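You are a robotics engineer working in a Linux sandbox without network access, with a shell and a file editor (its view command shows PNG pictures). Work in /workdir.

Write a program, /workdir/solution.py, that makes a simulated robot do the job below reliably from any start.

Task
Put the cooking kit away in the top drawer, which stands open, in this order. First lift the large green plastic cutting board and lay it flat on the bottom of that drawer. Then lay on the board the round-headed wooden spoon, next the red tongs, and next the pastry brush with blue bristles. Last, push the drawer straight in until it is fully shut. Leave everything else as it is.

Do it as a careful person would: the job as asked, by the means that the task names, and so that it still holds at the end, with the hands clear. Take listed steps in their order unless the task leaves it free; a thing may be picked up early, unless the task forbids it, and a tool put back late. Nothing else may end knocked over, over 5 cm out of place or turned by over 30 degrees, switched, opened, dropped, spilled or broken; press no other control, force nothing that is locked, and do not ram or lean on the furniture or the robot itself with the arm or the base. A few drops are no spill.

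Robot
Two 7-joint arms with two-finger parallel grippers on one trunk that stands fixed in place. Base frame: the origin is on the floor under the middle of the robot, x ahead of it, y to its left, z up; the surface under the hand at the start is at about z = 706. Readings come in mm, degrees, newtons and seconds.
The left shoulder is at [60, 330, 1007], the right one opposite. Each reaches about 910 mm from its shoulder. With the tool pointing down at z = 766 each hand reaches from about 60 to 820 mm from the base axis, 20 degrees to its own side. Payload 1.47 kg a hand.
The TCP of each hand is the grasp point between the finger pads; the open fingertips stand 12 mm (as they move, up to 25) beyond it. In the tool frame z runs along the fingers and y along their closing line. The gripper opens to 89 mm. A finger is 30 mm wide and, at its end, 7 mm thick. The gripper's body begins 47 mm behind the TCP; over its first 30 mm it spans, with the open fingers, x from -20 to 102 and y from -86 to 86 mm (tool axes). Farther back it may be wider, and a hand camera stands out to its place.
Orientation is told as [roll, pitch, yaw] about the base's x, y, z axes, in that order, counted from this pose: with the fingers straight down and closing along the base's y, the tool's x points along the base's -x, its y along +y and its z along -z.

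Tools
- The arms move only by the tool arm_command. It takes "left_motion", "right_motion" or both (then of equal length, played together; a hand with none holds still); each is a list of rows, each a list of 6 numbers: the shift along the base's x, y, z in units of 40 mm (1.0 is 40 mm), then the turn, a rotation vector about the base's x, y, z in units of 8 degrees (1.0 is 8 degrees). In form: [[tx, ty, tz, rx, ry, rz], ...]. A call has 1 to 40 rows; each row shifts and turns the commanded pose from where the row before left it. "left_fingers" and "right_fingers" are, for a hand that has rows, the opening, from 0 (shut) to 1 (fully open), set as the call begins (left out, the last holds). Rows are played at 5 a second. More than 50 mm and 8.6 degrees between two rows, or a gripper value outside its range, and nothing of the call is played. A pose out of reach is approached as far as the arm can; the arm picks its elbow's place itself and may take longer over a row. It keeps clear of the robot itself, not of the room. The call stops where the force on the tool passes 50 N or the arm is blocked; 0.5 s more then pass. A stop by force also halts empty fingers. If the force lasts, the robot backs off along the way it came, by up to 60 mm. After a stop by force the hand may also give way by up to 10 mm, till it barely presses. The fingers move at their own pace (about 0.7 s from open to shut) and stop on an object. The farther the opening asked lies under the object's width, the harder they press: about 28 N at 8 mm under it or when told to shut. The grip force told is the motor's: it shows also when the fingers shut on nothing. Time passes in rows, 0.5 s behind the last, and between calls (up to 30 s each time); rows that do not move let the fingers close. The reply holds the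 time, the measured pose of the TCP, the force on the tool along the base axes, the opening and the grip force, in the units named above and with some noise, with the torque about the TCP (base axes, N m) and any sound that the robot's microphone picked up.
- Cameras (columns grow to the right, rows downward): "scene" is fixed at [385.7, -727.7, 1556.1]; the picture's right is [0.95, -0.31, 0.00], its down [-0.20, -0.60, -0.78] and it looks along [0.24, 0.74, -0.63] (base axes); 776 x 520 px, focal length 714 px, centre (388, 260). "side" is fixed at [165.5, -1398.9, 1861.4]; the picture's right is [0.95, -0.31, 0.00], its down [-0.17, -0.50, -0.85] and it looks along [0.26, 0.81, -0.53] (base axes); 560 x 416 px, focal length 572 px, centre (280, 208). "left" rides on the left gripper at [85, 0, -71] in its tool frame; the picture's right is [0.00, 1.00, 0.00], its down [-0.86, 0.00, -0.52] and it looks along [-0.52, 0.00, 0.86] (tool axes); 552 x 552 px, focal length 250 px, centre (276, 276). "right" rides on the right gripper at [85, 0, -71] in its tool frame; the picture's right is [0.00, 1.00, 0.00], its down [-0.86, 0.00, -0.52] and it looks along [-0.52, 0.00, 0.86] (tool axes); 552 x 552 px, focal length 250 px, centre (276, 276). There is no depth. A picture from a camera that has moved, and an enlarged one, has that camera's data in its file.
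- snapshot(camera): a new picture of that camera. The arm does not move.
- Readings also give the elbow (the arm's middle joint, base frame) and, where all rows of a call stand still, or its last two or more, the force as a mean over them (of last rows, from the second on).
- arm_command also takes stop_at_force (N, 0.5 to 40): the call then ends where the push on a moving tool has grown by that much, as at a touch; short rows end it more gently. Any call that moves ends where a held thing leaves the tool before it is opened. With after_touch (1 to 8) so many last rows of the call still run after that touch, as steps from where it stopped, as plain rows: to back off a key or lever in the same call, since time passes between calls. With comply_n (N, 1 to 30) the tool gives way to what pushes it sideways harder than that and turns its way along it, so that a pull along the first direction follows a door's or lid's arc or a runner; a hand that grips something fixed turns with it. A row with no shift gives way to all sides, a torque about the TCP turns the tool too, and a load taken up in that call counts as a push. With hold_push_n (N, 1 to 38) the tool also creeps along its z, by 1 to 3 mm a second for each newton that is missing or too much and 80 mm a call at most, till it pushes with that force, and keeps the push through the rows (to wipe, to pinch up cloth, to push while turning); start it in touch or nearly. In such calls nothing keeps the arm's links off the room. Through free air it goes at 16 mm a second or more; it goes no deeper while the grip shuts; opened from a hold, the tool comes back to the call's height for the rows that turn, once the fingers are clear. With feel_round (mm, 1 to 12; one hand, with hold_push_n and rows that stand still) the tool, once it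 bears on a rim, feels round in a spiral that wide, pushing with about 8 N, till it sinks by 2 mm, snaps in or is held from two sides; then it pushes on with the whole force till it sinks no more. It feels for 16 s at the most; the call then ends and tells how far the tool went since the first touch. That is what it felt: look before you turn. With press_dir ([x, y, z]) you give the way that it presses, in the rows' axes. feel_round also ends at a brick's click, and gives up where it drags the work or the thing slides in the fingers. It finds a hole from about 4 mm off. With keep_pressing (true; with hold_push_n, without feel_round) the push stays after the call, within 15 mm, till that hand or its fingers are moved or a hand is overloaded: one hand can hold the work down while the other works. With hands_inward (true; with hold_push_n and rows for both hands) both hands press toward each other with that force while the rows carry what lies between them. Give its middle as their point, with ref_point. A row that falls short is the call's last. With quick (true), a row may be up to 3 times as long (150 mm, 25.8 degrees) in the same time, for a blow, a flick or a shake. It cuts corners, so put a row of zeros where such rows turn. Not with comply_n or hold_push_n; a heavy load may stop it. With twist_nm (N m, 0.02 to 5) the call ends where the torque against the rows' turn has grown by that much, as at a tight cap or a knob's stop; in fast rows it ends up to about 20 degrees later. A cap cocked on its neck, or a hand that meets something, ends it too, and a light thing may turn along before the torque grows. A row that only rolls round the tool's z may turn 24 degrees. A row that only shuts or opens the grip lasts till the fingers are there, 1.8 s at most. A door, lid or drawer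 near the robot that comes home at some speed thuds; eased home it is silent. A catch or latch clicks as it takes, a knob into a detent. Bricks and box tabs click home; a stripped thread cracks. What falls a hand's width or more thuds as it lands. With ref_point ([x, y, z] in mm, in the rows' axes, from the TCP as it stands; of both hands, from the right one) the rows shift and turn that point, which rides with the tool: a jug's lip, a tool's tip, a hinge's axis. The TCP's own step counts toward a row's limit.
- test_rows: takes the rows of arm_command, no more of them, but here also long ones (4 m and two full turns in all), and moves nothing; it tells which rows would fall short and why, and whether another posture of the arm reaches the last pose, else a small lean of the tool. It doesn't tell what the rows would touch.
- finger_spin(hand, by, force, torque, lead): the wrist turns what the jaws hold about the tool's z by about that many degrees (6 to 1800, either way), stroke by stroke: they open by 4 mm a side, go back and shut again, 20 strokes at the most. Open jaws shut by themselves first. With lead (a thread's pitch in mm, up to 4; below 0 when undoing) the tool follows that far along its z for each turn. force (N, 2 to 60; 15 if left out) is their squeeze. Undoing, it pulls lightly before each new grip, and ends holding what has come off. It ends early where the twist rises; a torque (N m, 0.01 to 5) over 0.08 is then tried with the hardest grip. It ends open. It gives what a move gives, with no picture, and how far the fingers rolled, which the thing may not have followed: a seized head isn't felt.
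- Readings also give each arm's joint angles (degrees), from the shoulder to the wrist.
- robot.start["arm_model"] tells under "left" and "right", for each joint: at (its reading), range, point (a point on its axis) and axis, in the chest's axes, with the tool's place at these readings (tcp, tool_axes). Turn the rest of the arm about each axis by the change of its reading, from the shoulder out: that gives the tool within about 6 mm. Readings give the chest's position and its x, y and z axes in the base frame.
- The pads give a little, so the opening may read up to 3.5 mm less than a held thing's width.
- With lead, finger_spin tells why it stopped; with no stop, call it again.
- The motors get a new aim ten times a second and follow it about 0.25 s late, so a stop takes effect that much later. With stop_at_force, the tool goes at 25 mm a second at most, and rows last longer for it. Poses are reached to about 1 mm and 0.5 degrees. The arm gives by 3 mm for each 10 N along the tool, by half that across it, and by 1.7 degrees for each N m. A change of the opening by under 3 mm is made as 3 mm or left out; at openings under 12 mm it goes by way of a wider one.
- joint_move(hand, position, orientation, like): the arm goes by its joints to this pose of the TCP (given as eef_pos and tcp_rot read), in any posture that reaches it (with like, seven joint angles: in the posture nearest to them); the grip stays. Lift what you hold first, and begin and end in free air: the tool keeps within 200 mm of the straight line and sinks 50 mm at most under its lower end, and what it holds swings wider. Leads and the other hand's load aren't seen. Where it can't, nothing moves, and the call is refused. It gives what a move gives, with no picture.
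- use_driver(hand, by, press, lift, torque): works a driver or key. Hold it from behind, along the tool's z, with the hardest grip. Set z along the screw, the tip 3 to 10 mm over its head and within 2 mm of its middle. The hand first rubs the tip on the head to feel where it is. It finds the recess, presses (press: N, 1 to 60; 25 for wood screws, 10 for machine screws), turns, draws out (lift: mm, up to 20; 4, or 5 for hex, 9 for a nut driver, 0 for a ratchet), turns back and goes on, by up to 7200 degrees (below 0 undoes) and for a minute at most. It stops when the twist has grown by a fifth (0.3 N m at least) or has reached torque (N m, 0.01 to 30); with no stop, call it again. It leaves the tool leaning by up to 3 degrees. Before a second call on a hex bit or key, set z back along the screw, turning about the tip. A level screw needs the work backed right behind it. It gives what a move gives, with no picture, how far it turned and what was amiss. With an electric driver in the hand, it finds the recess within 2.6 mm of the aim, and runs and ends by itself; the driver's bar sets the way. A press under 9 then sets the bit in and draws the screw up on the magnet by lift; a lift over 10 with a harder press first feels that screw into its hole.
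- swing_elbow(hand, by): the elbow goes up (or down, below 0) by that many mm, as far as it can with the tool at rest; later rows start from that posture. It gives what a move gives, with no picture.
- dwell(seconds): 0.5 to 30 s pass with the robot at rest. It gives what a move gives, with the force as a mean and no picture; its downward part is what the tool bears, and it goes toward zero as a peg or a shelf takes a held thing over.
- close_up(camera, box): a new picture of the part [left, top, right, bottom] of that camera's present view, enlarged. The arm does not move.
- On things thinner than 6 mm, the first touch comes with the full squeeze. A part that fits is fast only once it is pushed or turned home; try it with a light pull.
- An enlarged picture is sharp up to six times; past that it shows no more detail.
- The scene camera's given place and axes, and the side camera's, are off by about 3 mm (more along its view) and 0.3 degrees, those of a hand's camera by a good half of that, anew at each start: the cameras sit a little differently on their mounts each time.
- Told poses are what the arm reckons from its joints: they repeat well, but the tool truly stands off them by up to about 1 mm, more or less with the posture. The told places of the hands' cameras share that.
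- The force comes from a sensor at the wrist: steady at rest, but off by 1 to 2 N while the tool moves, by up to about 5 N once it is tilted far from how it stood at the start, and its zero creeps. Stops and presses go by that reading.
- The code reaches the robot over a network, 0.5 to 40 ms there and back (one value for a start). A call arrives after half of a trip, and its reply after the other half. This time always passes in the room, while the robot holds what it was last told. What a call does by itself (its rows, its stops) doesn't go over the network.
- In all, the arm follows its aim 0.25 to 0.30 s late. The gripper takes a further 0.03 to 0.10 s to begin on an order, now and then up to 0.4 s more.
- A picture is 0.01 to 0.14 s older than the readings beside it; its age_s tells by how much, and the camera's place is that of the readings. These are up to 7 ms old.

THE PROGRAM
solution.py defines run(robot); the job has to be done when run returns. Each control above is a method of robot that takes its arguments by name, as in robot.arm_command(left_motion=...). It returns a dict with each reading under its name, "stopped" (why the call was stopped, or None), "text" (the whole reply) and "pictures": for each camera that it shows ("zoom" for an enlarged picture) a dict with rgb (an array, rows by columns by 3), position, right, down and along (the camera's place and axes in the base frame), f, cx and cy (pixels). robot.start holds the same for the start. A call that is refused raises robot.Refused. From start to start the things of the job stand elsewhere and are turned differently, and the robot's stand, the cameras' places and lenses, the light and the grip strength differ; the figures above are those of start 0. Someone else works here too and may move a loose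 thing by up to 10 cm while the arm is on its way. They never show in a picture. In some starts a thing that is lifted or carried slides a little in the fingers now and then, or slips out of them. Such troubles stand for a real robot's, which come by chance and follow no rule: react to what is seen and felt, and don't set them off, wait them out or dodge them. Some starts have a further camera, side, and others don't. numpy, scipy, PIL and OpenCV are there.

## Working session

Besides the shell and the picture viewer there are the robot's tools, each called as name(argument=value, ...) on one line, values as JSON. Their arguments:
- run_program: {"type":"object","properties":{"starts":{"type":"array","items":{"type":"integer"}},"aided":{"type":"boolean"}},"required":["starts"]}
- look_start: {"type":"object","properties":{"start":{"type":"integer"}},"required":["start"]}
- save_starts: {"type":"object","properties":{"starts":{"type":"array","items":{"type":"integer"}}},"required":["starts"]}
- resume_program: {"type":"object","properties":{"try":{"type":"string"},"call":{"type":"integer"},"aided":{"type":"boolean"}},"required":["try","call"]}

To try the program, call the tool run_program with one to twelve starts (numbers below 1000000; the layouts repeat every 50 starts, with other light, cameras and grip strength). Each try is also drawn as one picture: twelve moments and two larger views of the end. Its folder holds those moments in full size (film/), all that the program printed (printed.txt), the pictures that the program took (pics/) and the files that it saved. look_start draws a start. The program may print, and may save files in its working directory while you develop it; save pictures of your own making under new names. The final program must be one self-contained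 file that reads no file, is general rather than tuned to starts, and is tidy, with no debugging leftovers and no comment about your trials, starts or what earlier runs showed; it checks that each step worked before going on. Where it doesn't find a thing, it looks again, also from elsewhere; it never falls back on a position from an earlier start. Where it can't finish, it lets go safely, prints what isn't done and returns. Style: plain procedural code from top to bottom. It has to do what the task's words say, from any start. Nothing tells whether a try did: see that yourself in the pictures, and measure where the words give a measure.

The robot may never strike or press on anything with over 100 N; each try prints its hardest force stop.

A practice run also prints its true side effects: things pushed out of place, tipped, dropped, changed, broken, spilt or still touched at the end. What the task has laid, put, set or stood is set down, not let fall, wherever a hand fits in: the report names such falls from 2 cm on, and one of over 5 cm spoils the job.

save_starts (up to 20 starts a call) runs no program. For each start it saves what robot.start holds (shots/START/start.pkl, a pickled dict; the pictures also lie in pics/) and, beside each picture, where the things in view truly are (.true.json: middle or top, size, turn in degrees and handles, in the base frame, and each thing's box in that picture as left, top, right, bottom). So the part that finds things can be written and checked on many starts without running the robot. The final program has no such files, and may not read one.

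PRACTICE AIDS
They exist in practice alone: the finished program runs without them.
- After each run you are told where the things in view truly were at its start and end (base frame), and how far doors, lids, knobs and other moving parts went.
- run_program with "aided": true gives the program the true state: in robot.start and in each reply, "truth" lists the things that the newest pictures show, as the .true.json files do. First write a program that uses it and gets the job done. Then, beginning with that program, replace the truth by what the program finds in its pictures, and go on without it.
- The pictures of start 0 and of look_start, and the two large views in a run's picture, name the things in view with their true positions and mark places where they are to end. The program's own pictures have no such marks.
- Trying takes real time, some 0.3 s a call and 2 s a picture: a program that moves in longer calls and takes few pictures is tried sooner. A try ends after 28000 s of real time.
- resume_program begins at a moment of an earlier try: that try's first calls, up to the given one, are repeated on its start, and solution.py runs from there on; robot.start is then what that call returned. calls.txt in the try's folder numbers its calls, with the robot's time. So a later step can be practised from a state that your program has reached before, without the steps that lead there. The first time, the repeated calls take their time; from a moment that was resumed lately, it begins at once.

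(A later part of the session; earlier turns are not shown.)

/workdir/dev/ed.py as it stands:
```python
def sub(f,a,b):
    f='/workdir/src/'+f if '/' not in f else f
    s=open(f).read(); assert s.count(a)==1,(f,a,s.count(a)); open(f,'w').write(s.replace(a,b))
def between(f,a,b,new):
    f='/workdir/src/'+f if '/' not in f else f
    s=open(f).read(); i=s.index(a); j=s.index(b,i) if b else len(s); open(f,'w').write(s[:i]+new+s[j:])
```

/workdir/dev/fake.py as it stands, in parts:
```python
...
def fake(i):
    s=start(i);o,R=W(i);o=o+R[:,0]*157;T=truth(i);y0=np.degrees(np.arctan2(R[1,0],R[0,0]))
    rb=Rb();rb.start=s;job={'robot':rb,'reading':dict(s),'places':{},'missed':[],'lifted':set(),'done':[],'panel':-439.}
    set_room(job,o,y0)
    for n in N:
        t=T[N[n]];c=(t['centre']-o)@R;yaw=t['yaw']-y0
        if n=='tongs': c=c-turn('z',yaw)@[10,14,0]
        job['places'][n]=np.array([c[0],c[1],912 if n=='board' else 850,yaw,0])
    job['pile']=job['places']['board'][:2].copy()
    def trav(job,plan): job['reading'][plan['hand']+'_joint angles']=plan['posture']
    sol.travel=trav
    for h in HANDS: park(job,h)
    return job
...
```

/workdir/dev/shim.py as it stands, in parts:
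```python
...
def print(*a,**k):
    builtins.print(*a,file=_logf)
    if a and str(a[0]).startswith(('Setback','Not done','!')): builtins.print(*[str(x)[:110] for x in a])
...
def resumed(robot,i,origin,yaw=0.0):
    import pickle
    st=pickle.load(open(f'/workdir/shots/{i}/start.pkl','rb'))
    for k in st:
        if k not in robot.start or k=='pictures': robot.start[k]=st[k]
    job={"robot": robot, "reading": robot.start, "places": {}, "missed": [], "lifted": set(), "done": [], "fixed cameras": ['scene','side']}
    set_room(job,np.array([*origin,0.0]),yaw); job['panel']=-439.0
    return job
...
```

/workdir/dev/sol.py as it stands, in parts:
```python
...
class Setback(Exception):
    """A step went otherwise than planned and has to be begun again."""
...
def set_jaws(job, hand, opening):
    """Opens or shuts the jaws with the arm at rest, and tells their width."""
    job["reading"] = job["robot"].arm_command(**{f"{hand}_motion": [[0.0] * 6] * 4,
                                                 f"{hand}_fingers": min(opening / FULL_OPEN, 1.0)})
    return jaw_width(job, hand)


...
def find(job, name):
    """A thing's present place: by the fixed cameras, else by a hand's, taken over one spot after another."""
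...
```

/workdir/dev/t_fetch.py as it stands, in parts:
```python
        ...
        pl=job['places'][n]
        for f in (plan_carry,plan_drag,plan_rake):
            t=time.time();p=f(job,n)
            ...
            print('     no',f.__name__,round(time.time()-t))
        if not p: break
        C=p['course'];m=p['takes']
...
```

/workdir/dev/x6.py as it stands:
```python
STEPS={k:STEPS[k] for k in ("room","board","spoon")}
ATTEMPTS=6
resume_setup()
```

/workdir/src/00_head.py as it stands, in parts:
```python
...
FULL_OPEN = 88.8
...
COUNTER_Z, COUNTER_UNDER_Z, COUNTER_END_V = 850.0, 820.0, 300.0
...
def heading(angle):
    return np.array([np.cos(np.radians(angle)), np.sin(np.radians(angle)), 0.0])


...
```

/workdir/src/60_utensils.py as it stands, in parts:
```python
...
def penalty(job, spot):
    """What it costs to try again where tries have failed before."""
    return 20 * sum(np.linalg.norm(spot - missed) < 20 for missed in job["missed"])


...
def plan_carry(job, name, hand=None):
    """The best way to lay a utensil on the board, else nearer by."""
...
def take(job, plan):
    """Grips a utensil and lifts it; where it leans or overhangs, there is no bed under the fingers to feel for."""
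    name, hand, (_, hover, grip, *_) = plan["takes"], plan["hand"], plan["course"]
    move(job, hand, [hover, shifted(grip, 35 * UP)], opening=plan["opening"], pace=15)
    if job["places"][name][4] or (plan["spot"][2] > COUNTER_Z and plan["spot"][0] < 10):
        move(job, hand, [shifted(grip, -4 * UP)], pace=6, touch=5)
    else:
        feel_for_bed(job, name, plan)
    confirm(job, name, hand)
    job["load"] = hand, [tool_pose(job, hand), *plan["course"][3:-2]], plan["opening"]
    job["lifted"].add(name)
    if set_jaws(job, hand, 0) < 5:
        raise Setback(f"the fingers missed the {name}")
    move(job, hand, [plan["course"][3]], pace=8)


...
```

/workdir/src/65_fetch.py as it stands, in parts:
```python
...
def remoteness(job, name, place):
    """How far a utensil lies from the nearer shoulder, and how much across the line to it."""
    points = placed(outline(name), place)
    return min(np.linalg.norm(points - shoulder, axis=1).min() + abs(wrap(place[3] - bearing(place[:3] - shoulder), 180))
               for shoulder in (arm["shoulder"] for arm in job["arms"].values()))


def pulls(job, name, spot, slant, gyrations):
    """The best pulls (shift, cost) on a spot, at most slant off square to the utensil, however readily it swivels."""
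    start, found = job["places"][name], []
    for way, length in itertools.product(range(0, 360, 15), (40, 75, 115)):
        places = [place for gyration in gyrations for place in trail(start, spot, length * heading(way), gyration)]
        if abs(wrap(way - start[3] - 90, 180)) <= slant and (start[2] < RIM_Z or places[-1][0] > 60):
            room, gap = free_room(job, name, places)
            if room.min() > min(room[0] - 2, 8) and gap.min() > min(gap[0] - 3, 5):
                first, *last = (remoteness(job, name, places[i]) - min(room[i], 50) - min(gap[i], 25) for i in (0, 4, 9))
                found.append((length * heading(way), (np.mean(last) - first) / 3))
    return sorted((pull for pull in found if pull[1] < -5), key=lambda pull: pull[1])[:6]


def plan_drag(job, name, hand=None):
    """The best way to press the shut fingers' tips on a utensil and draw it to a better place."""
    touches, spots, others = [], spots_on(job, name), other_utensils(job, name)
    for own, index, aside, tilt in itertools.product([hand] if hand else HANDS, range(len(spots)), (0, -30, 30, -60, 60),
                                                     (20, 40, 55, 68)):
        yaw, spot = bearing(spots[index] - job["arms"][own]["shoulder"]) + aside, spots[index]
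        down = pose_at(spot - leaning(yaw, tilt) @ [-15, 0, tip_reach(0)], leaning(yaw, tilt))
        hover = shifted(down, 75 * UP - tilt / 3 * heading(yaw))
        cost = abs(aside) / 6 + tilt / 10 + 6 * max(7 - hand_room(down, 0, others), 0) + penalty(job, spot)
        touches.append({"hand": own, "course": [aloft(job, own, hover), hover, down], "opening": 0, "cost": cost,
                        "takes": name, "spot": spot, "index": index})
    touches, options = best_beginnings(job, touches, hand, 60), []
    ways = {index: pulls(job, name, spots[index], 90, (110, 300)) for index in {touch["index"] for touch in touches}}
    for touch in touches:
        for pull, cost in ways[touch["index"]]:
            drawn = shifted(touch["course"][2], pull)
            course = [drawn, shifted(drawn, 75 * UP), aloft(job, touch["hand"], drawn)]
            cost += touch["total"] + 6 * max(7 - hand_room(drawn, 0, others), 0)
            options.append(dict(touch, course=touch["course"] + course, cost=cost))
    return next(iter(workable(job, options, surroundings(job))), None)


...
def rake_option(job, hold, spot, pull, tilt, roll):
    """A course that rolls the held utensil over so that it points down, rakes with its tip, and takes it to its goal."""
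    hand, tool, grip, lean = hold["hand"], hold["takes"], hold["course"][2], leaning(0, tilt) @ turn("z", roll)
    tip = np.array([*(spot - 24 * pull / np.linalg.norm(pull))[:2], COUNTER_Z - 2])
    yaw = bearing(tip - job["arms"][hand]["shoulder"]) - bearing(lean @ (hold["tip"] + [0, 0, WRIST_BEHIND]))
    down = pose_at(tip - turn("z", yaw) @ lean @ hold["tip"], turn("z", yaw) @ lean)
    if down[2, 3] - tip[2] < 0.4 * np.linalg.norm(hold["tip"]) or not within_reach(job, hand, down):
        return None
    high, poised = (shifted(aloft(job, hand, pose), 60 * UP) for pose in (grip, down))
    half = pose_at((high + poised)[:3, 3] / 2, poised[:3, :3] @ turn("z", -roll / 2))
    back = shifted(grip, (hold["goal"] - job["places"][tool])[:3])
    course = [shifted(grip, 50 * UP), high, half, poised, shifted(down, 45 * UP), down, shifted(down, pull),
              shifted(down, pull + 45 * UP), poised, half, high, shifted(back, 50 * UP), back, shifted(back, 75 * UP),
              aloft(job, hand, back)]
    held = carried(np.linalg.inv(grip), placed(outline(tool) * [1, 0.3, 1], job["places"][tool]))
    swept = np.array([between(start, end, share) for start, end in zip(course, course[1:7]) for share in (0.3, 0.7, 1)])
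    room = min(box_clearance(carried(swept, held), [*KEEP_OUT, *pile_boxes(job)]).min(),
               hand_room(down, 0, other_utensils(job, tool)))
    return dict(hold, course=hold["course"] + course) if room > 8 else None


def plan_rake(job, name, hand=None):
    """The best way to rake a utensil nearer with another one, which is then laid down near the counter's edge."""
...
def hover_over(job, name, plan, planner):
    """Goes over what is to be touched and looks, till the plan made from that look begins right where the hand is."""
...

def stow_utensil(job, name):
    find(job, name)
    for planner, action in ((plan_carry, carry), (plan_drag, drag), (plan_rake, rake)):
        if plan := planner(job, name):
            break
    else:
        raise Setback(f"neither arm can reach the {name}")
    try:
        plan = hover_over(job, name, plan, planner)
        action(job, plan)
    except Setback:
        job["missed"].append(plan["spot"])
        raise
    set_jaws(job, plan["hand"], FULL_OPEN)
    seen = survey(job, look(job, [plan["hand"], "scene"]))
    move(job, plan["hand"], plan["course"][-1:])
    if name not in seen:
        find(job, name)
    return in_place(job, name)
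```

```bash
cd /workdir/dev; python3 - <<'E'
from ed import *
between('65_fetch.py','            if room.min() > min(room[0] - 2, 8)','    return sorted((pull','''            scrape = max(min(room[0], 8) - room.min(), min(gap[0], 5) - gap.min())
            first, *last = (remoteness(job, name, places[i]) - min(room[i], 50) - min(gap[i], 25) for i in (0, 4, 9))
            if scrape < 15 and np.mean(last) < first - 15:
                found.append((length * heading(way), (np.mean(last) - first) / 3 + 4 * scrape + penalty(job, spot)))
''')
sub('65_fetch.py','sorted((pull for pull in found if pull[1] < -5), key=lambda pull: pull[1])[:6]','sorted(found, key=lambda pull: pull[1])[:6]')
sub('65_fetch.py',' + penalty(job, spot)\n        touches','\n        touches')
sub('65_fetch.py','''    return dict(hold, course=hold["course"] + course) if''','''    return dict(hold, course=hold["course"] + course, spot=spot) if''')
sub('60_utensils.py','''(plan["spot"][2] > COUNTER_Z and plan["spot"][0] < 10)''','''(grip[2, 3] > COUNTER_Z and grip[0, 3] + 20 * grip[0, 2] < 10)''')
between('65_fetch.py','def stow_utensil','    set_jaws(job, plan["hand"], FULL_OPEN)','''def choose(job, name):
    """A plan to carry the utensil, or to drag it first if the carry is awkward, else to rake it; with its planner."""
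    plan = plan_carry(job, name)
    if not plan or plan["total"] > 70:
        dragging = plan_drag(job, name)
        if dragging and (not plan or dragging["total"] + 110 < plan["total"]):
            return dragging, plan_drag, drag
    return (plan, plan_carry, carry) if plan else (plan_rake(job, name), plan_rake, rake)


def stow_utensil(job, name):
    find(job, name)
    plan, planner, action = choose(job, name)
    if not plan:
        raise Setback(f"neither arm can reach the {name}")
    try:
        plan = hover_over(job, name, plan, planner)
        action(job, plan)
    finally:
        job["tried"].append(plan["spot"])
''')
sub('60_utensils.py','''    """What it costs to try again where tries have failed before."""
    return 20 * sum(np.linalg.norm(spot - missed) < 20 for missed in job["missed"])''','''    """What it costs to take hold at a spot where that was tried before."""
    return 20 * sum(np.linalg.norm(spot - tried) < 20 for tried in job["tried"])''')
sub('70_run.py','"missed": []','"tried": []')
for f in ('shim.py','fake.py'):
    s=open(f).read().replace('"missed"','"tried"').replace("'missed'","'tried'"); open(f,'w').write(s)
s=open('t_fetch.py').read()
i=s.index('        for f in (plan_carry');j=s.index('        if not p: break')
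s=s[:i]+"        t=time.time();p,f,_=choose(job,n)\n        if not p: print('    NONE')\n"+s[j:]
open('t_fetch.py','w').write(s)
E
cd ..; ./mk dev/x6.py; cd dev; export OMP_NUM_THREADS=1; (python3 t_fetch.py 22:spoon 16:spoon 38:spoon > /tmp/a.txt 2>&1 &  python3 t_fetch.py 18:spoon 18:spoon:300:14:70 35:tongs > /tmp/b.txt 2>&1; wait); cat /tmp/a.txt /tmp/b.txt
```

```text
1482 solution.py
22:spoon
   plan_rake right tongs x84 t50 c-79 5s tip [367.4  36.9 848. ] pull [-57.5 -99.6   0. ] pitch 37 tilt 70 xz -0.54 -> [ 375.1 -165.9  850.   133.2]
   plan_drag right spoon x138 t68 c-13 1s pull [-28.3  28.3   0. ] -> [ 347.2 -137.3  850.   133.3]
   plan_drag right spoon x138 t55 c-63 1s pull [-115.    0.    0.] -> [ 250.6 -115.8  850.   145.1]
   plan_carry right spoon x55 t41 c52 1s -> [-78.    0.  716.5  90. ]
16:spoon
   plan_rake right tongs x-73 t60 c-188 6s tip [337.9 -66.3 848. ] pull [-53. -53.   0.] pitch 25 tilt 80 xz -0.56 -> [ 330.5 -133.   850.     3. ]
   plan_carry right spoon x-140 t50 c33 5s -> [ 130. -120.  850.  -12.]
   plan_carry right spoon x-20 t30 c59 1s -> [-78.   25.  716.5  90. ]
38:spoon
   plan_drag right spoon x138 t40 c-148 2s pull [  0. -40.   0.] -> [354.2 -61.8 850.  -95.4]
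   plan_drag right spoon x63 t55 c-80 2s pull [-28.3 -28.3   0. ] -> [328.6 -90.4 850.  -97.8]
   plan_drag right spoon x138 t55 c-8 3s pull [-40.   0.   0.] -> [ 302.8  -93.1  850.  -103.9]
   plan_carry right spoon x40 t31 c84 3s -> [-78.    0.  716.5 -90. ]
18:spoon
   plan_rake right tongs x-281 t60 c-153 8s tip [ 458.6 -130.8  848. ] pull [-111.1  -29.8    0. ] pitch 24 tilt 80 xz -0.56 -> [350.8 -57.  850.   76.4]
   plan_rake left tongs x-247 t60 c-172 5s tip [ 335.4 -208.1  848. ] pull [-28.3  28.3   0. ] pitch 34 tilt 70 xz -0.54 -> [341.5 -34.8 850.   68.1]
   plan_drag right spoon x-138 t68 c72 1s pull [-28.3 -28.3   0. ] -> [318.4 -65.3 850.   65.8]
   plan_drag right spoon x-138 t55 c-9 1s pull [-20.   34.6   0. ] -> [309.3 -36.1 850.   60.7]
   plan_drag right spoon x-138 t55 c-4 2s pull [-28.3  28.3   0. ] -> [293.2 -15.5 850.   54.8]
   plan_drag right spoon x-138 t40 c10 2s pull [-57.5 -99.6   0. ] -> [ 232.8 -113.2  850.    56.2]
18:spoon:300:14:70
   plan_rake right tongs x-101 t60 c-8 6s tip [ 276.8 -115.7  848. ] pull [-40.   0.   0.] pitch 24 tilt 80 xz -0.56 -> [279.    5.4 850.   61.3]
   plan_drag right spoon x-138 t40 c44 1s pull [-57.5 -99.6   0. ] -> [222.3 -94.6 850.   61. ]
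   plan_drag right spoon x-138 t20 c-37 2s pull [-99.6 -57.5   0. ] -> [ 139.2 -162.9  850.    52.8]
   plan_carry right spoon x40 t40 c24 1s -> [-78.    0.  716.5  90. ]
35:tongs
   plan_drag right tongs x126 t40 c-48 2s pull [-99.6 -57.5   0. ] -> [160.6 -75.5 850.  179. ]
   plan_carry right tongs x-10 t30 c19 2s -> [-156.     0.   716.5   90. ]
```

```bash
cd /workdir/dev; python3 - <<'E'
from ed import *
sub('65_fetch.py','min(gap[0], 5) - gap.min())','min(gap[0], 5) - gap.min(), 0)')
E
cd ..; ./mk dev/x6.py; cd dev; export OMP_NUM_THREADS=1; (python3 t_fetch.py 22:spoon 16:spoon 38:spoon > /tmp/a.txt 2>&1 &  python3 t_fetch.py 18:spoon 18:spoon:300:14:70 > /tmp/b.txt 2>&1; wait); cat /tmp/a.txt /tmp/b.txt | sed -E 's/ +/ /g'
```

```text
1482 solution.py
22:spoon
 plan_rake right tongs x36 t50 c-69 6s tip [393.3 -19.1 848. ] pull [-99.6 -57.5 0. ] pitch 40 tilt 80 xz -0.85 -> [ 315.2 -134.9 850. 132.4]
 plan_drag right spoon x138 t55 c-33 2s pull [-111.1 -29.8 0. ] -> [ 227. -137.7 850. 147.1]
 plan_carry right spoon x40 t40 c32 1s -> [-78. 0. 716.5 90. ]
16:spoon
 plan_rake right tongs x2 t60 c-81 6s tip [263.3 -55.8 848. ] pull [-81.3 -81.3 0. ] pitch 25 tilt 80 xz -0.56 -> [ 300.4 -127.3 850. 11.2]
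 plan_drag right spoon x-138 t55 c-21 3s pull [-111.1 29.8 0. ] -> [ 191.6 -114.2 850. 4.2]
 plan_drag right spoon x-138 t20 c-30 3s pull [-115. 0. 0.] -> [ 76.7 -117. 850. 3.1]
 plan_carry right spoon x40 t30 c28 2s -> [-78. 0. 716.5 90. ]
38:spoon
 plan_drag right spoon x113 t55 c-3 2s pull [-53. -53. 0.] -> [ 315. -77. 850. -102.4]
 plan_carry right spoon x25 t41 c91 3s -> [-78. 0. 716.5 -90. ]
18:spoon
 plan_rake right tongs x-277 t60 c-48 10s tip [ 452.9 -106.4 848. ] pull [-111.1 -29.8 0. ] pitch 24 tilt 80 xz -0.56 -> [337.6 -56.6 850. 77.6]
 plan_rake left tongs x-243 t60 c-63 5s tip [ 336.5 -160.6 848. ] pull [-111.1 -29.8 0. ] pitch 34 tilt 70 xz -0.54 -> [ 266. -103.4 850. 55.6]
 plan_drag right spoon x-113 t40 c-22 3s pull [-111.1 -29.8 0. ] -> [ 169.8 -145.4 850. 45.8]
 plan_carry right spoon x40 t40 c25 2s -> [-78. 0. 716.5 90. ]
18:spoon:300:14:70
 plan_rake right tongs x-101 t60 c-8 6s tip [ 276.8 -115.7 848. ] pull [-40. 0. 0.] pitch 24 tilt 80 xz -0.56 -> [279. 5.4 850. 61.3]
 plan_drag right spoon x-138 t40 c44 1s pull [-57.5 -99.6 0. ] -> [222.3 -94.6 850. 61. ]
 plan_drag right spoon x-138 t20 c-37 2s pull [-99.6 -57.5 0. ] -> [ 139.2 -162.9 850. 52.8]
 plan_carry right spoon x40 t40 c24 2s -> [-78. 0. 716.5 90. ]
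```

resume_program(try="026_start18", call=37, aided=true)

```text
start 18: the program ran to its end; ended at 330 s after 103 calls; force stops 0; side effects: none; picture: runs/029_start18/film.png
truly, at the start (base frame, mm): plastic board middle [870.0, 60.0, 917.0], turned -90.0 degrees; top linen unit drawer inside top [513.0, -49.0, 706.0], turned -90.0 degrees; wooden spoon middle [1080.0, -76.0, 858.0], turned 103.0 degrees; tongs middle [817.0, -238.0, 865.0], turned -176.0 degrees; pastry brush middle [790.0, -300.0, 857.0], turned 0.0 degrees; top linen unit drawer middle [445.0, -49.0, 725.0], slid to 450.0 (shut 0.0, open 495.0)
truly, at the end (base frame, mm): plastic board middle [532.0, -47.0, 711.0], turned -90.0 degrees; top linen unit drawer inside top [513.0, -49.0, 706.0], turned -90.0 degrees; wooden spoon middle [592.0, -48.0, 724.0], turned 89.0 degrees; tongs middle [688.0, -323.0, 860.0], turned -173.0 degrees; pastry brush middle [786.0, -324.0, 856.0], turned 10.0 degrees; top linen unit drawer middle [446.0, -49.0, 725.0], slid to 450.0 (shut 0.0, open 495.0)
truly, parts that move: top linen unit drawer slides from 0 (shut) to 495 (open) mm: 450 at the start, 450 to 450 on the way, 450 at the end; second linen unit drawer slides from 0 (shut) to 495 (open) mm: 0 at the start, 0 to 0 on the way, 0 at the end; soap dispenser pump slides from 0 (shut) to 13 (open) mm: -0 at the start, -0 to -0 on the way, -0 at the end; third linen unit drawer slides from 0 (shut) to 495 (open) mm: 0 at the start, 0 to 0 on the way, 0 at the end
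```

resume_program(try="026_start22", call=37, aided=true)

```text
start 22: the program ran to its end; ended at 333 s after 99 calls; force stops 0; side effects: tongs tipped; picture: runs/030_start22/film.png
truly, at the start (base frame, mm): plastic board middle [870.0, 10.0, 917.0], turned -90.0 degrees; top linen unit drawer inside top [513.0, -99.0, 706.0], turned -90.0 degrees; wooden spoon middle [1064.0, -189.0, 858.0], turned 110.0 degrees; tongs middle [694.0, -174.0, 865.0], turned 93.0 degrees; pastry brush middle [790.0, -350.0, 857.0], turned 0.0 degrees; top linen unit drawer middle [445.0, -99.0, 725.0], slid to 450.0 (shut 0.0, open 495.0)
truly, at the end (base frame, mm): plastic board middle [534.0, -98.0, 711.0], turned -90.0 degrees; top linen unit drawer inside top [513.0, -99.0, 706.0], turned -90.0 degrees; wooden spoon middle [1050.0, -199.0, 858.0], turned 116.0 degrees; tongs middle [705.0, -116.0, 726.0], turned 79.0 degrees; pastry brush middle [790.0, -350.0, 857.0], turned 0.0 degrees; top linen unit drawer middle [446.0, -99.0, 725.0], slid to 449.9 (shut 0.0, open 495.0)
truly, parts that move: top linen unit drawer slides from 0 (shut) to 495 (open) mm: 450 at the start, 449.9 to 450 on the way, 449.9 at the end; second linen unit drawer slides from 0 (shut) to 495 (open) mm: 0 at the start, 0 to 0 on the way, 0 at the end; soap dispenser pump slides from 0 (shut) to 13 (open) mm: -0 at the start, -0 to -0 on the way, -0 at the end
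Setback: stopped in row 40 (left hand): the held thing left the tool; the commanded pose is now the measured o
Setback: the tongs can't be seen in its last place.
Setback: the tongs can't be seen in its last place.
Setback: the tongs can't be seen in its last place.
Not done: lay the spoon on the board.
```

resume_program(try="025_start16", call=41, aided=true)

```text
start 16: the program ran to its end; ended at 275 s after 79 calls; force stops 0; side effects: none; picture: runs/031_start16/film.png
truly, at the start (base frame, mm): plastic board middle [920.0, 110.0, 917.0], turned -90.0 degrees; top linen unit drawer inside top [563.0, 1.0, 706.0], turned -90.0 degrees; wooden spoon middle [1103.0, -91.0, 858.0], turned -8.0 degrees; tongs middle [949.0, -200.0, 865.0], turned 176.0 degrees; pastry brush middle [800.0, -293.0, 856.0], turned 15.0 degrees; top linen unit drawer middle [495.0, 1.0, 725.0], slid to 450.0 (shut 0.0, open 495.0)
truly, at the end (base frame, mm): plastic board middle [586.0, -1.0, 711.0], turned -90.0 degrees; top linen unit drawer inside top [563.0, 1.0, 706.0], turned -90.0 degrees; wooden spoon middle [622.0, 23.0, 724.0], turned 90.0 degrees; tongs middle [781.0, -200.0, 861.0], turned 175.0 degrees; pastry brush middle [800.0, -293.0, 856.0], turned 15.0 degrees; top linen unit drawer middle [496.0, 1.0, 725.0], slid to 449.8 (shut 0.0, open 495.0)
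truly, parts that move: top linen unit drawer slides from 0 (shut) to 495 (open) mm: 450 at the start, 449.8 to 450 on the way, 449.8 at the end; soap dispenser pump slides from 0 (shut) to 13 (open) mm: -0 at the start, -0 to -0 on the way, -0 at the end
```

```bash
cd /workdir; ls; wc -l src/*.py; cat dev/dig.sh; ls runs | tail -20
```

```text
dev
mk
pics
runs
shots
solution.py
src
start0
v
  101 src/00_head.py
  131 src/10_see.py
  133 src/20_things.py
  232 src/30_plan.py
  144 src/40_move.py
  199 src/50_steps.py
  185 src/60_utensils.py
  176 src/65_fetch.py
   84 src/70_run.py
 1385 total
for d in "$@"; do echo "== $d"; grep -E "plan |Setback|Not done|ROOM|^!|Done: lay" $d/log.txt | sed -E 's/ +/ /g; s/stopped in row [0-9]+ //; s/; the commanded.*//' | cut -c1-100; done
024_start25
024_start26
024_start33
024_start34
024_start36
024_start39
025_start16
025_start18
025_start22
025_start35
025_start38
026_start18
026_start22
026_start38
026_start4
027_start38
028_start18
029_start18
030_start22
031_start16
```

```bash
cd /workdir; cat src/00_head.py src/10_see.py src/20_things.py
```

```text
"""Put the cutting board, spoon, tongs and brush away in the open drawer, and shut it.

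Lengths are mm, angles degrees. All planning is done in the room frame: its origin is on the floor under
the counter's edge, on the drawer's centre line; u runs into the cabinet, v to the left and z up.
"""
import functools
import itertools

import cv2
import numpy as np
from scipy.ndimage import map_coordinates
from scipy.optimize import minimize
from scipy.spatial.distance import cdist
from scipy.spatial.transform import Rotation

HANDS = ("left", "right")
UP = np.array([0.0, 0.0, 1.0])
FINGERS_DOWN = np.diag([-1.0, 1.0, -1.0])
FULL_OPEN = 88.8
CAMERA_AT, CAMERA_ALONG = np.array([85.0, 0.0, -71.0]), np.array([-0.52, 0.0, 0.86])
WRIST_BEHIND, WRIST_REACH, TCP_REACH, ELBOW_STRAIGHT = 247.0, 725.0, 912.0, 26.0
CLEAR_Z = 1060.0

# The furniture's sizes. The drawer's own are counted along u from the outer face of its front panel.
COUNTER_Z, COUNTER_UNDER_Z, COUNTER_END_V = 850.0, 820.0, 300.0
BOTTOM_Z, RIM_Z, PANEL_Z = 705.5, 786.0, 816.0
PANEL_THICK, INSIDE_FRONT, INSIDE_BACK = 18.0, 30.0, 536.0
INSIDE_HALF, OUTSIDE_HALF, PANEL_HALF = 253.0, 265.5, 297.0
HANDLE_OUT, SHUT_U = 50.0, 11.0

# Boxes (low corner, high corner) that the arms keep out of: the sink's rack, dishes and tap, the cups,
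# the soap and the two walls.
KEEP_OUT = (((42, -2000, 0), (2000, -365, 862)), ((74, -2000, 0), (2000, -375, 958)),
            ((240, -2000, 0), (2000, -510, 1310)), ((212, -400, 0), (416, -266, 975)),
            ((455, -48, 0), (2000, 48, 1030)), ((580, -2000, 0), (2000, 2000, 2000)),
            ((-2000, 815, 0), (2000, 2000, 2000)))

# The board, and the pile of cloths on a trivet that it rests on.
BOARD_LONG, BOARD_WIDE, BOARD_THICK = 380.0, 260.0, 11.0
PILE_HALF, CLOTHS_Z, PILE_Z = np.array([103.0, 95.0]), 870.0, 912.0

# The jaws' opening before and after they hold the board; how far the TCP stands in from the board's edge for the first
# nip and for the full grip; and how far the board is drawn out over the pile between the two.
BOARD_OPEN, BOARD_LET_GO = 30.0, 58.0
BOARD_NIP, BOARD_BITE, BOARD_DRAW = -9.0, 42.0, 56.0

# For each utensil: from where to where along it the jaws can take it and where best, and its line across the board.
UTENSILS = ("spoon", "tongs", "brush")
GRIP_RANGE = {"spoon": (-140, 100, 40), "tongs": (-130, 125, -25), "brush": (-95, 85, 10)}
SLOT = {"spoon": 52.0, "tongs": -26.0, "brush": -98.0}

# The share of its outline by which each thing counts as seen.
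WELL_SEEN = {"board": 0.4, "spoon": 0.56, "tongs": 0.5, "brush": 0.56}

STEPS = {"room": "find the drawer", "board": "lay the board in the drawer", "spoon": "lay the spoon on the board",
         "tongs": "lay the tongs on the board", "brush": "lay the brush on the board",
         "check": "see that all lies in its place", "drawer": "shut the drawer"}
ATTEMPTS = 12

# Hue and saturation of each colour, in the plane of log(red / green) and log(blue / green).
COLOURS = {"red": (-3.0, 0.8), "wood": (-58.0, 0.45), "green": (-133.0, 0.5), "blue": (114.0, 0.42)}

# Each thing's coloured parts as it lies, x toward its head: colour, z from and to, spine of (x, y, half width).
SHAPES = {
    "board": [("green", 1, 11, [(-190, 0, 120), (-180, 0, 130), (180, 0, 130), (190, 0, 120)])],
    "spoon": [("wood", 5, 9, [(-150, 0, 6), (66, 0, 6), (72, 0, 13), (86, 0, 20), (108, 0, 24), (130, 0, 21),
                              (143, 0, 13), (150, 0, 4)])],
    "tongs": [("red", low, 30 - low, [(x, side * y, half) for x, y, half in spine]) for side in (-1, 1)
              for low, spine in ((8, [(-138, 3, 3), (-112, 4, 4)]), (8, [(-100, 7, 3), (42, 23.5, 3)]),
                                 (6, [(84, 28, 2.5), (138, 33, 2.5)]))],
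    "brush": [("wood", 4, 7, [(-103, 0, 5), (-95, 0, 9), (-30, 0, 8.5), (41, 0, 12.5)]),
              ("blue", 5, 10, [(41, 0, 18), (100, 0, 18)])],
}


def turn(axis, angle):
    return Rotation.from_euler(axis, angle, degrees=True).as_matrix()


def heading(angle):
    return np.array([np.cos(np.radians(angle)), np.sin(np.radians(angle)), 0.0])


def bearing(vectors):
    return np.degrees(np.arctan2(vectors[..., 1], vectors[..., 0]))


def wrap(angle, period=360.0):
    return (angle + period / 2) % period - period / 2



def pose_at(position, axes):
    pose = np.eye(4)
    pose[:3, :3], pose[:3, 3] = axes, position
    return pose


def carried(poses, points):
    """Points of a posed frame in the room, for each pose."""
    return points @ np.swapaxes(poses[..., :3, :3], -1, -2) + poses[..., None, :3, 3]

# ---------------------------------------------------------------- pictures

def in_frame(picture, origin, axes):
    """The picture with its camera's place told in another frame."""
    moved = dict(picture, position=(np.array(picture["position"], float) - origin) @ axes)
    for key in ("right", "down", "along"):
        moved[key] = np.array(picture[key], float) @ axes
    return moved


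def camera_matrix(picture):
    """Maps an offset from the camera to homogeneous array indices (column, row)."""
    along = np.asarray(picture["along"])
    return np.array([picture["f"] * np.asarray(picture["right"]) + (picture["cx"] - 0.5) * along,
                     picture["f"] * np.asarray(picture["down"]) + (picture["cy"] - 0.5) * along, along])


def project(picture, points):
    seen = (points - picture["position"]) @ camera_matrix(picture).T
    return seen[..., :2] / np.maximum(seen[..., 2:], 1e-3)


def sample(picture, layer, points):
    """A layer of the picture at these points of the room; NaN where the picture doesn't show them."""
    pixel = project(picture, points)
    return map_coordinates(layer, [pixel[..., 1], pixel[..., 0]], order=1, cval=np.nan)


def plan_view(picture, layer, corner, row_step, column_step, shape):
    """A layer of the picture laid onto a plane's grid; NaN where the picture doesn't show it."""
    mapping = camera_matrix(picture) @ np.column_stack([column_step, row_step, corner - picture["position"]])
    view = cv2.warpPerspective(layer, mapping, shape[::-1], flags=cv2.INTER_LINEAR | cv2.WARP_INVERSE_MAP,
                               borderValue=np.nan)
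    rows, columns = np.ogrid[:shape[0], :shape[1]]
    view[mapping[2, 0] * columns + mapping[2, 1] * rows + mapping[2, 2] < 20] = np.nan
    return view


def brightness(picture):
    grey = cv2.cvtColor(np.ascontiguousarray(picture["rgb"]), cv2.COLOR_RGB2GRAY).astype(np.float32)
    return np.log(cv2.GaussianBlur(grey, (0, 0), 0.7) + 25)


# ---------------------------------------------------------------- finding the drawer

def drawer_edges(length):
    """The drawer's upper edges as (start, end, normal), with this much of its box in view."""
    edges = [((u, -PANEL_HALF, PANEL_Z), (u, PANEL_HALF, PANEL_Z), (1, 0, 0)) for u in (0, PANEL_THICK)]
    edges.append(((INSIDE_FRONT, -INSIDE_HALF, RIM_Z), (INSIDE_FRONT, INSIDE_HALF, RIM_Z), (1, 0, 0)))
    for side in (-1, 1):
        edges.append(((0, side * PANEL_HALF, PANEL_Z), (PANEL_THICK, side * PANEL_HALF, PANEL_Z), (0, 1, 0)))
        for v in (INSIDE_HALF, OUTSIDE_HALF):
            edges.append(((INSIDE_FRONT, side * v, RIM_Z), (length, side * v, RIM_Z), (0, 1, 0)))
    return np.array(edges, float)


def edge_points(edges, spacing):
    counts = [int(np.linalg.norm(end - start) / spacing) + 2 for start, end, _ in edges]
    points = np.vstack([np.linspace(start, end, n) for (start, end, _), n in zip(edges, counts)])
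    return points, np.repeat(edges[:, 2], counts, axis=0)


def edge_strength(pictures, greys, points, normals, reach):
    """How plainly, from 0 to 1, the pictures show a step in brightness across these points."""
    total = 0.0
    for picture, grey in zip(pictures, greys):
        step = sample(picture, grey, points + reach * normals) - sample(picture, grey, points - reach * normals)
        total = total + np.tanh(np.abs(np.nan_to_num(step)) / 0.2).mean(axis=-1)
    return total / len(pictures)


def drawer_guesses(pictures, greys, count):
    """The likeliest places (x, y, yaw) of the front panel's middle, from a sweep over the floor ahead."""
    cell, size = 5.0, 320
    guesses = []
    for yaw in np.arange(-80.0, 81.0, 1.5):
        axes = turn("z", yaw)
        corner = np.array([400.0, 0.0, 0.0]) - axes @ np.array([1.0, 1.0, 0.0]) * cell * size / 2
        steps = {}
        for z in (RIM_Z, PANEL_Z):
            views = [plan_view(p, g, corner + z * UP, axes[:, 0] * cell, axes[:, 1] * cell, (size, size))
                     for p, g in zip(pictures, greys)]
            slopes = np.tanh(np.abs(np.nan_to_num(np.gradient(np.array(views), axis=(1, 2)))) / 0.1)
            steps[z] = (slopes[0] - slopes[1]).sum(axis=0)
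        score = np.zeros((size, size), np.float32)
        for start, end, normal in drawer_edges(350.0):
            extent = np.maximum(np.round((end - start)[:2] / cell), 1).astype(int)
            sums = cv2.boxFilter(steps[start[2]], -1, (int(extent[1]), int(extent[0])), normalize=False)
            shift = np.round((start + end)[:2] / 2 / cell).astype(int)
            score += (normal[0] - normal[1]) * np.roll(sums, -shift, axis=(0, 1))
        row, column = np.unravel_index(score.argmax(), score.shape)
        guesses.append((score.max(), *(corner + axes @ np.array([row, column, 0]) * cell)[:2], yaw))
    return [guess[1:] for guess in sorted(guesses, reverse=True)[:count]]


def climb(score, start, steps):
    """The nearest maximum of score, and its value."""
    start = np.array(start, float)
    simplex = np.vstack([start, start + np.diag(steps)])
    best = minimize(lambda x: -score(x), start, method="Nelder-Mead",
                    options={"initial_simplex": simplex, "xatol": 0.05, "fatol": 1e-4, "maxfev": 250})
    return best.x, -best.fun


def find_room(pictures):
    """The room frame's origin and yaw and the front panel's u, or None if the drawer isn't plain to see."""
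    greys = [brightness(picture) for picture in pictures]
    points, normals = edge_points(drawer_edges(350.0), 8.0)

    def fit(place, reach=2.5):
        axes = turn("z", place[2])
        return edge_strength(pictures, greys, points @ axes.T + [place[0], place[1], 0], normals @ axes.T, reach)

    fits = [climb(lambda x: fit(x, 4.0), guess, [5, 5, 1]) for guess in drawer_guesses(pictures, greys, 4)]
    place = max(fits, key=lambda f: f[1])[0]
    for way in (0, 90):
        guesses = [place + shift * heading(place[2] + way) for shift in np.arange(-24.0, 25.0, 6.0)]
        place, strength = max((climb(fit, guess, [2, 2, 0.3]) for guess in guesses), key=lambda f: f[1])
    aside = np.mean([fit(place + [*shift, 0]) for shift in itertools.product((-37, 37), repeat=2)])
    axes, panel = turn("z", place[2]), np.array([place[0], place[1], 0.0])

    outs = np.arange(300.0, 520.0)
    edges = np.array([((0, -INSIDE_HALF, z), (0, COUNTER_END_V, z), (1, 0, 0)) for z in (COUNTER_Z, COUNTER_UNDER_Z)])
    line, across = edge_points(edges, 8.0)
    lines = (line + outs[:, None, None] * np.array([1.0, 0, 0])) @ axes.T + panel
    counter = edge_strength(pictures, greys, lines, across @ axes.T, 2.5)
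    if strength < aside + 0.12 or counter.max() < np.median(counter) + 0.15:
        return None
    out = outs[counter.argmax()]
    return panel + out * axes[:, 0], place[2], -out


# ---------------------------------------------------------------- finding the board and the utensils

def colour_layers(picture, on_hand):
    """For each colour, how much each pixel is of it (0 to 1); NaN where a hand hides its camera's view."""
    rgb = cv2.GaussianBlur(picture["rgb"].astype(np.float32), (0, 0), 0.6)
    logs = np.log(rgb + 12)
    tint = logs[..., 0] - logs[..., 1] + 1j * (logs[..., 2] - logs[..., 1])
    light = np.where(rgb.max(axis=2) < 252, rgb.min(axis=2), 0)
    white = tint[light >= np.percentile(light, 80)]
    tint -= np.median(white.real) + 1j * np.median(white.imag)
    below = ((np.arange(len(rgb)) - picture["cy"]) / picture["f"])[:, None]
    dark = (below > 0) & (rgb.max(axis=2) < 55) & (np.abs(tint) < 0.25)
    hidden = on_hand & ((below > 0.72) | (cv2.dilate(dark.astype(np.uint8), np.ones((3, 3))) > 0))
    layers = {}
    for colour, (hue, saturation) in COLOURS.items():
        off_hue = wrap(np.angle(tint, deg=True) - hue)
        layer = np.clip(2.5 * np.abs(tint) / saturation - 0.75, 0, 1) * np.exp(-(off_hue / 35) ** 4)
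        layers[colour] = np.where(hidden, np.nan, layer).astype(np.float32)
    return layers


def into_drawer(picture, panel):
    """The picture with NaN in its colour layers wherever the counter or the drawer's walls hide the drawer's inside."""
    rows, columns = np.indices(picture["rgb"].shape[:2])
    rays = np.dstack([columns, rows, np.ones_like(rows)]) @ np.linalg.inv(camera_matrix(picture)).T
    slopes = np.moveaxis(rays[..., :2], -1, 0) / np.maximum(-rays[..., 2], 1e-3)
    top, under, front, rim = (picture["position"][:2, None, None] + slopes * max(picture["position"][2] - z, 0)
                              for z in (COUNTER_Z, COUNTER_UNDER_Z, PANEL_Z, RIM_Z))
    shown = ((np.maximum(top[0], under[0]) < -8) & (front[0] > panel + PANEL_THICK + 5)
             & (rim[0] > panel + INSIDE_FRONT + 5) & (np.abs(rim[1]) < INSIDE_HALF - 5))
    return dict(picture, layers={colour: np.where(shown, layer, np.nan) for colour, layer in picture["layers"].items()})


@functools.cache
def stencil(name):
    """For each colour of a thing: points outside, just inside and deep inside its outline, and their weights."""
    parts = {}
    for colour, low, high, spine in SHAPES[name]:
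        x, y, half = np.array(spine, float).T
        corners = np.concatenate([x + 1j * (y - half), (x + 1j * (y + half))[::-1]])
        for start, end in zip(corners, np.roll(corners, -1)):
            count = int(abs(end - start) / 6) + 1
            steps = -1j * (end - start) / abs(end - start) * np.array([4, -2, -max(0.6 * half.min(), 2)])
            for share, z in itertools.product((np.arange(count) + 0.5) / count, (low, high)):
                points = [(point.real, point.imag, z) for point in start + share * (end - start) + steps]
                parts.setdefault(colour, []).append((points, abs(end - start) / count))
    total = sum(length for part in parts.values() for _, length in part)
    return {colour: (np.stack([points for points, _ in part], axis=1), np.array([length for _, length in part]) / total)
            for colour, part in parts.items()}


@functools.cache
def outline(name):
    """Points round a thing's top and underside, in its own frame."""
    return np.vstack([points[1] for points, _ in stencil(name).values()])[::3]


def frame_of(place):
    """The frame of a thing at a place: u, v and z of its underside's middle, its yaw, and the slope along u of its bed."""
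    return pose_at(place[:3], turn("zy", [place[3], -place[4]]))


def placed(points, place):
    """Points of a thing's own frame, for the thing lying at this place."""
    return carried(frame_of(place), points)


def lying(z, along, v, yaw, slope=0.0):
    """A place on the plane that has the height z at the counter's edge and rises at this slope."""
    run, rise, _ = along * heading(slope)
    return np.array([run, v, z + rise, yaw, slope])


def stencil_colours(pictures, name, place):
    """What each picture shows under the stencil of a thing at this place: outside, inside, deep inside; the weights."""
    parts = stencil(name)
    shown = [[sample(picture, picture["layers"][colour], placed(points, place)) for picture in pictures]
             for colour, (points, _) in parts.items()]
    return *np.concatenate(shown, axis=2).swapaxes(0, 1), np.concatenate([weights for _, weights in parts.values()])


def agreement(pictures, name, place, power=-2):
    """How well the pictures bear out a thing at this place; each counts by this power of its camera's distance."""
    outside, inside, deep, weights = stencil_colours(pictures, name, place)
    trust = np.array([np.linalg.norm(picture["position"] - place[:3]) ** power for picture in pictures])
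    return trust @ (np.nan_to_num(inside - outside) + np.nan_to_num(deep - 1) / 4) @ weights / trust.sum()


def share_seen(pictures, name, place):
    """The share of the outline of a thing at this place that at least one picture shows."""
    outside, inside, _, weights = stencil_colours(pictures, name, place)
    return np.clip(2 * np.nan_to_num(inside - outside), 0, 1).max(axis=0) @ weights


def sweep(name, pictures, z, slope, low, high):
    """The likeliest (along, v, yaw) of a thing lying on a plane with its middle between low and high."""
    cell, margin = 4.0, 60
    plane = frame_of(lying(z, 0, 0, 0, slope))
    corner = carried(plane, np.array([[low[0] - margin * cell, low[1] - margin * cell, outline(name)[:, 2].mean()]]))[0]
    shape = tuple(int(n) + 2 * margin for n in np.subtract(high, low) / cell)
    views = {}
    for colour in stencil(name):
        plans = [plan_view(p, p["layers"][colour], corner, *(cell * plane[:3, :2].T), shape) for p in pictures]
        views[colour] = cv2.GaussianBlur(np.nan_to_num(np.array(plans) - 0.3).sum(axis=0), (0, 0), 0.8)
    peaks = []
    for yaw in np.arange(-180.0, 180.0, 4.0):
        score = 0.0
        for colour, (points, weights) in stencil(name).items():
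            kernel = np.zeros((2 * margin + 1,) * 2, np.float32)
            cells = np.round(points @ turn("z", yaw).T / cell).astype(int) + margin
            np.add.at(kernel, (cells[..., 0], cells[..., 1]), np.outer([-1, 1, 1], weights))
            score = score + cv2.matchTemplate(views[colour], kernel, cv2.TM_CCORR)
        row, column = np.unravel_index(score.argmax(), score.shape)
        peaks.append((score.max(), low[0] + row * cell, low[1] + column * cell, yaw))
    tops = [peak for i, peak in enumerate(peaks) if peak[0] >= max(peaks[i - 1][0], peaks[(i + 1) % len(peaks)][0])]
    return [peak[1:] for peak in sorted(tops, reverse=True)[:3]]


def fit_thing(name, beds, last):
    """The place of a thing on one of the beds (pictures, z, slope, low, high), and the share of it that is seen."""
    fits = [(-np.inf, None, 0.0)]
    for pictures, z, slope, low, high in beds:
        guesses = [[*guess, slope] if slope else guess for guess in sweep(name, pictures, z, slope, low, high)]
        guesses += [last[[0, 1, 3]]] if last is not None and last[2] == z and not slope else []
        climbs = [climb(lambda x: agreement(pictures, name, lying(z, *x)), g, [4, 4, 2, 2][:len(g)]) for g in guesses]
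        best = max(climbs, key=lambda fit: fit[1])[0]
        if (best[:2] > low).all() and (best[:2] < high).all():
            place = lying(z, *best)
            share = share_seen(pictures, name, place)
            fits.append((share + agreement(pictures, name, place, 0) - 0.1 * bool(slope), place, share))
    return max(fits, key=lambda fit: fit[0])[1:]
```

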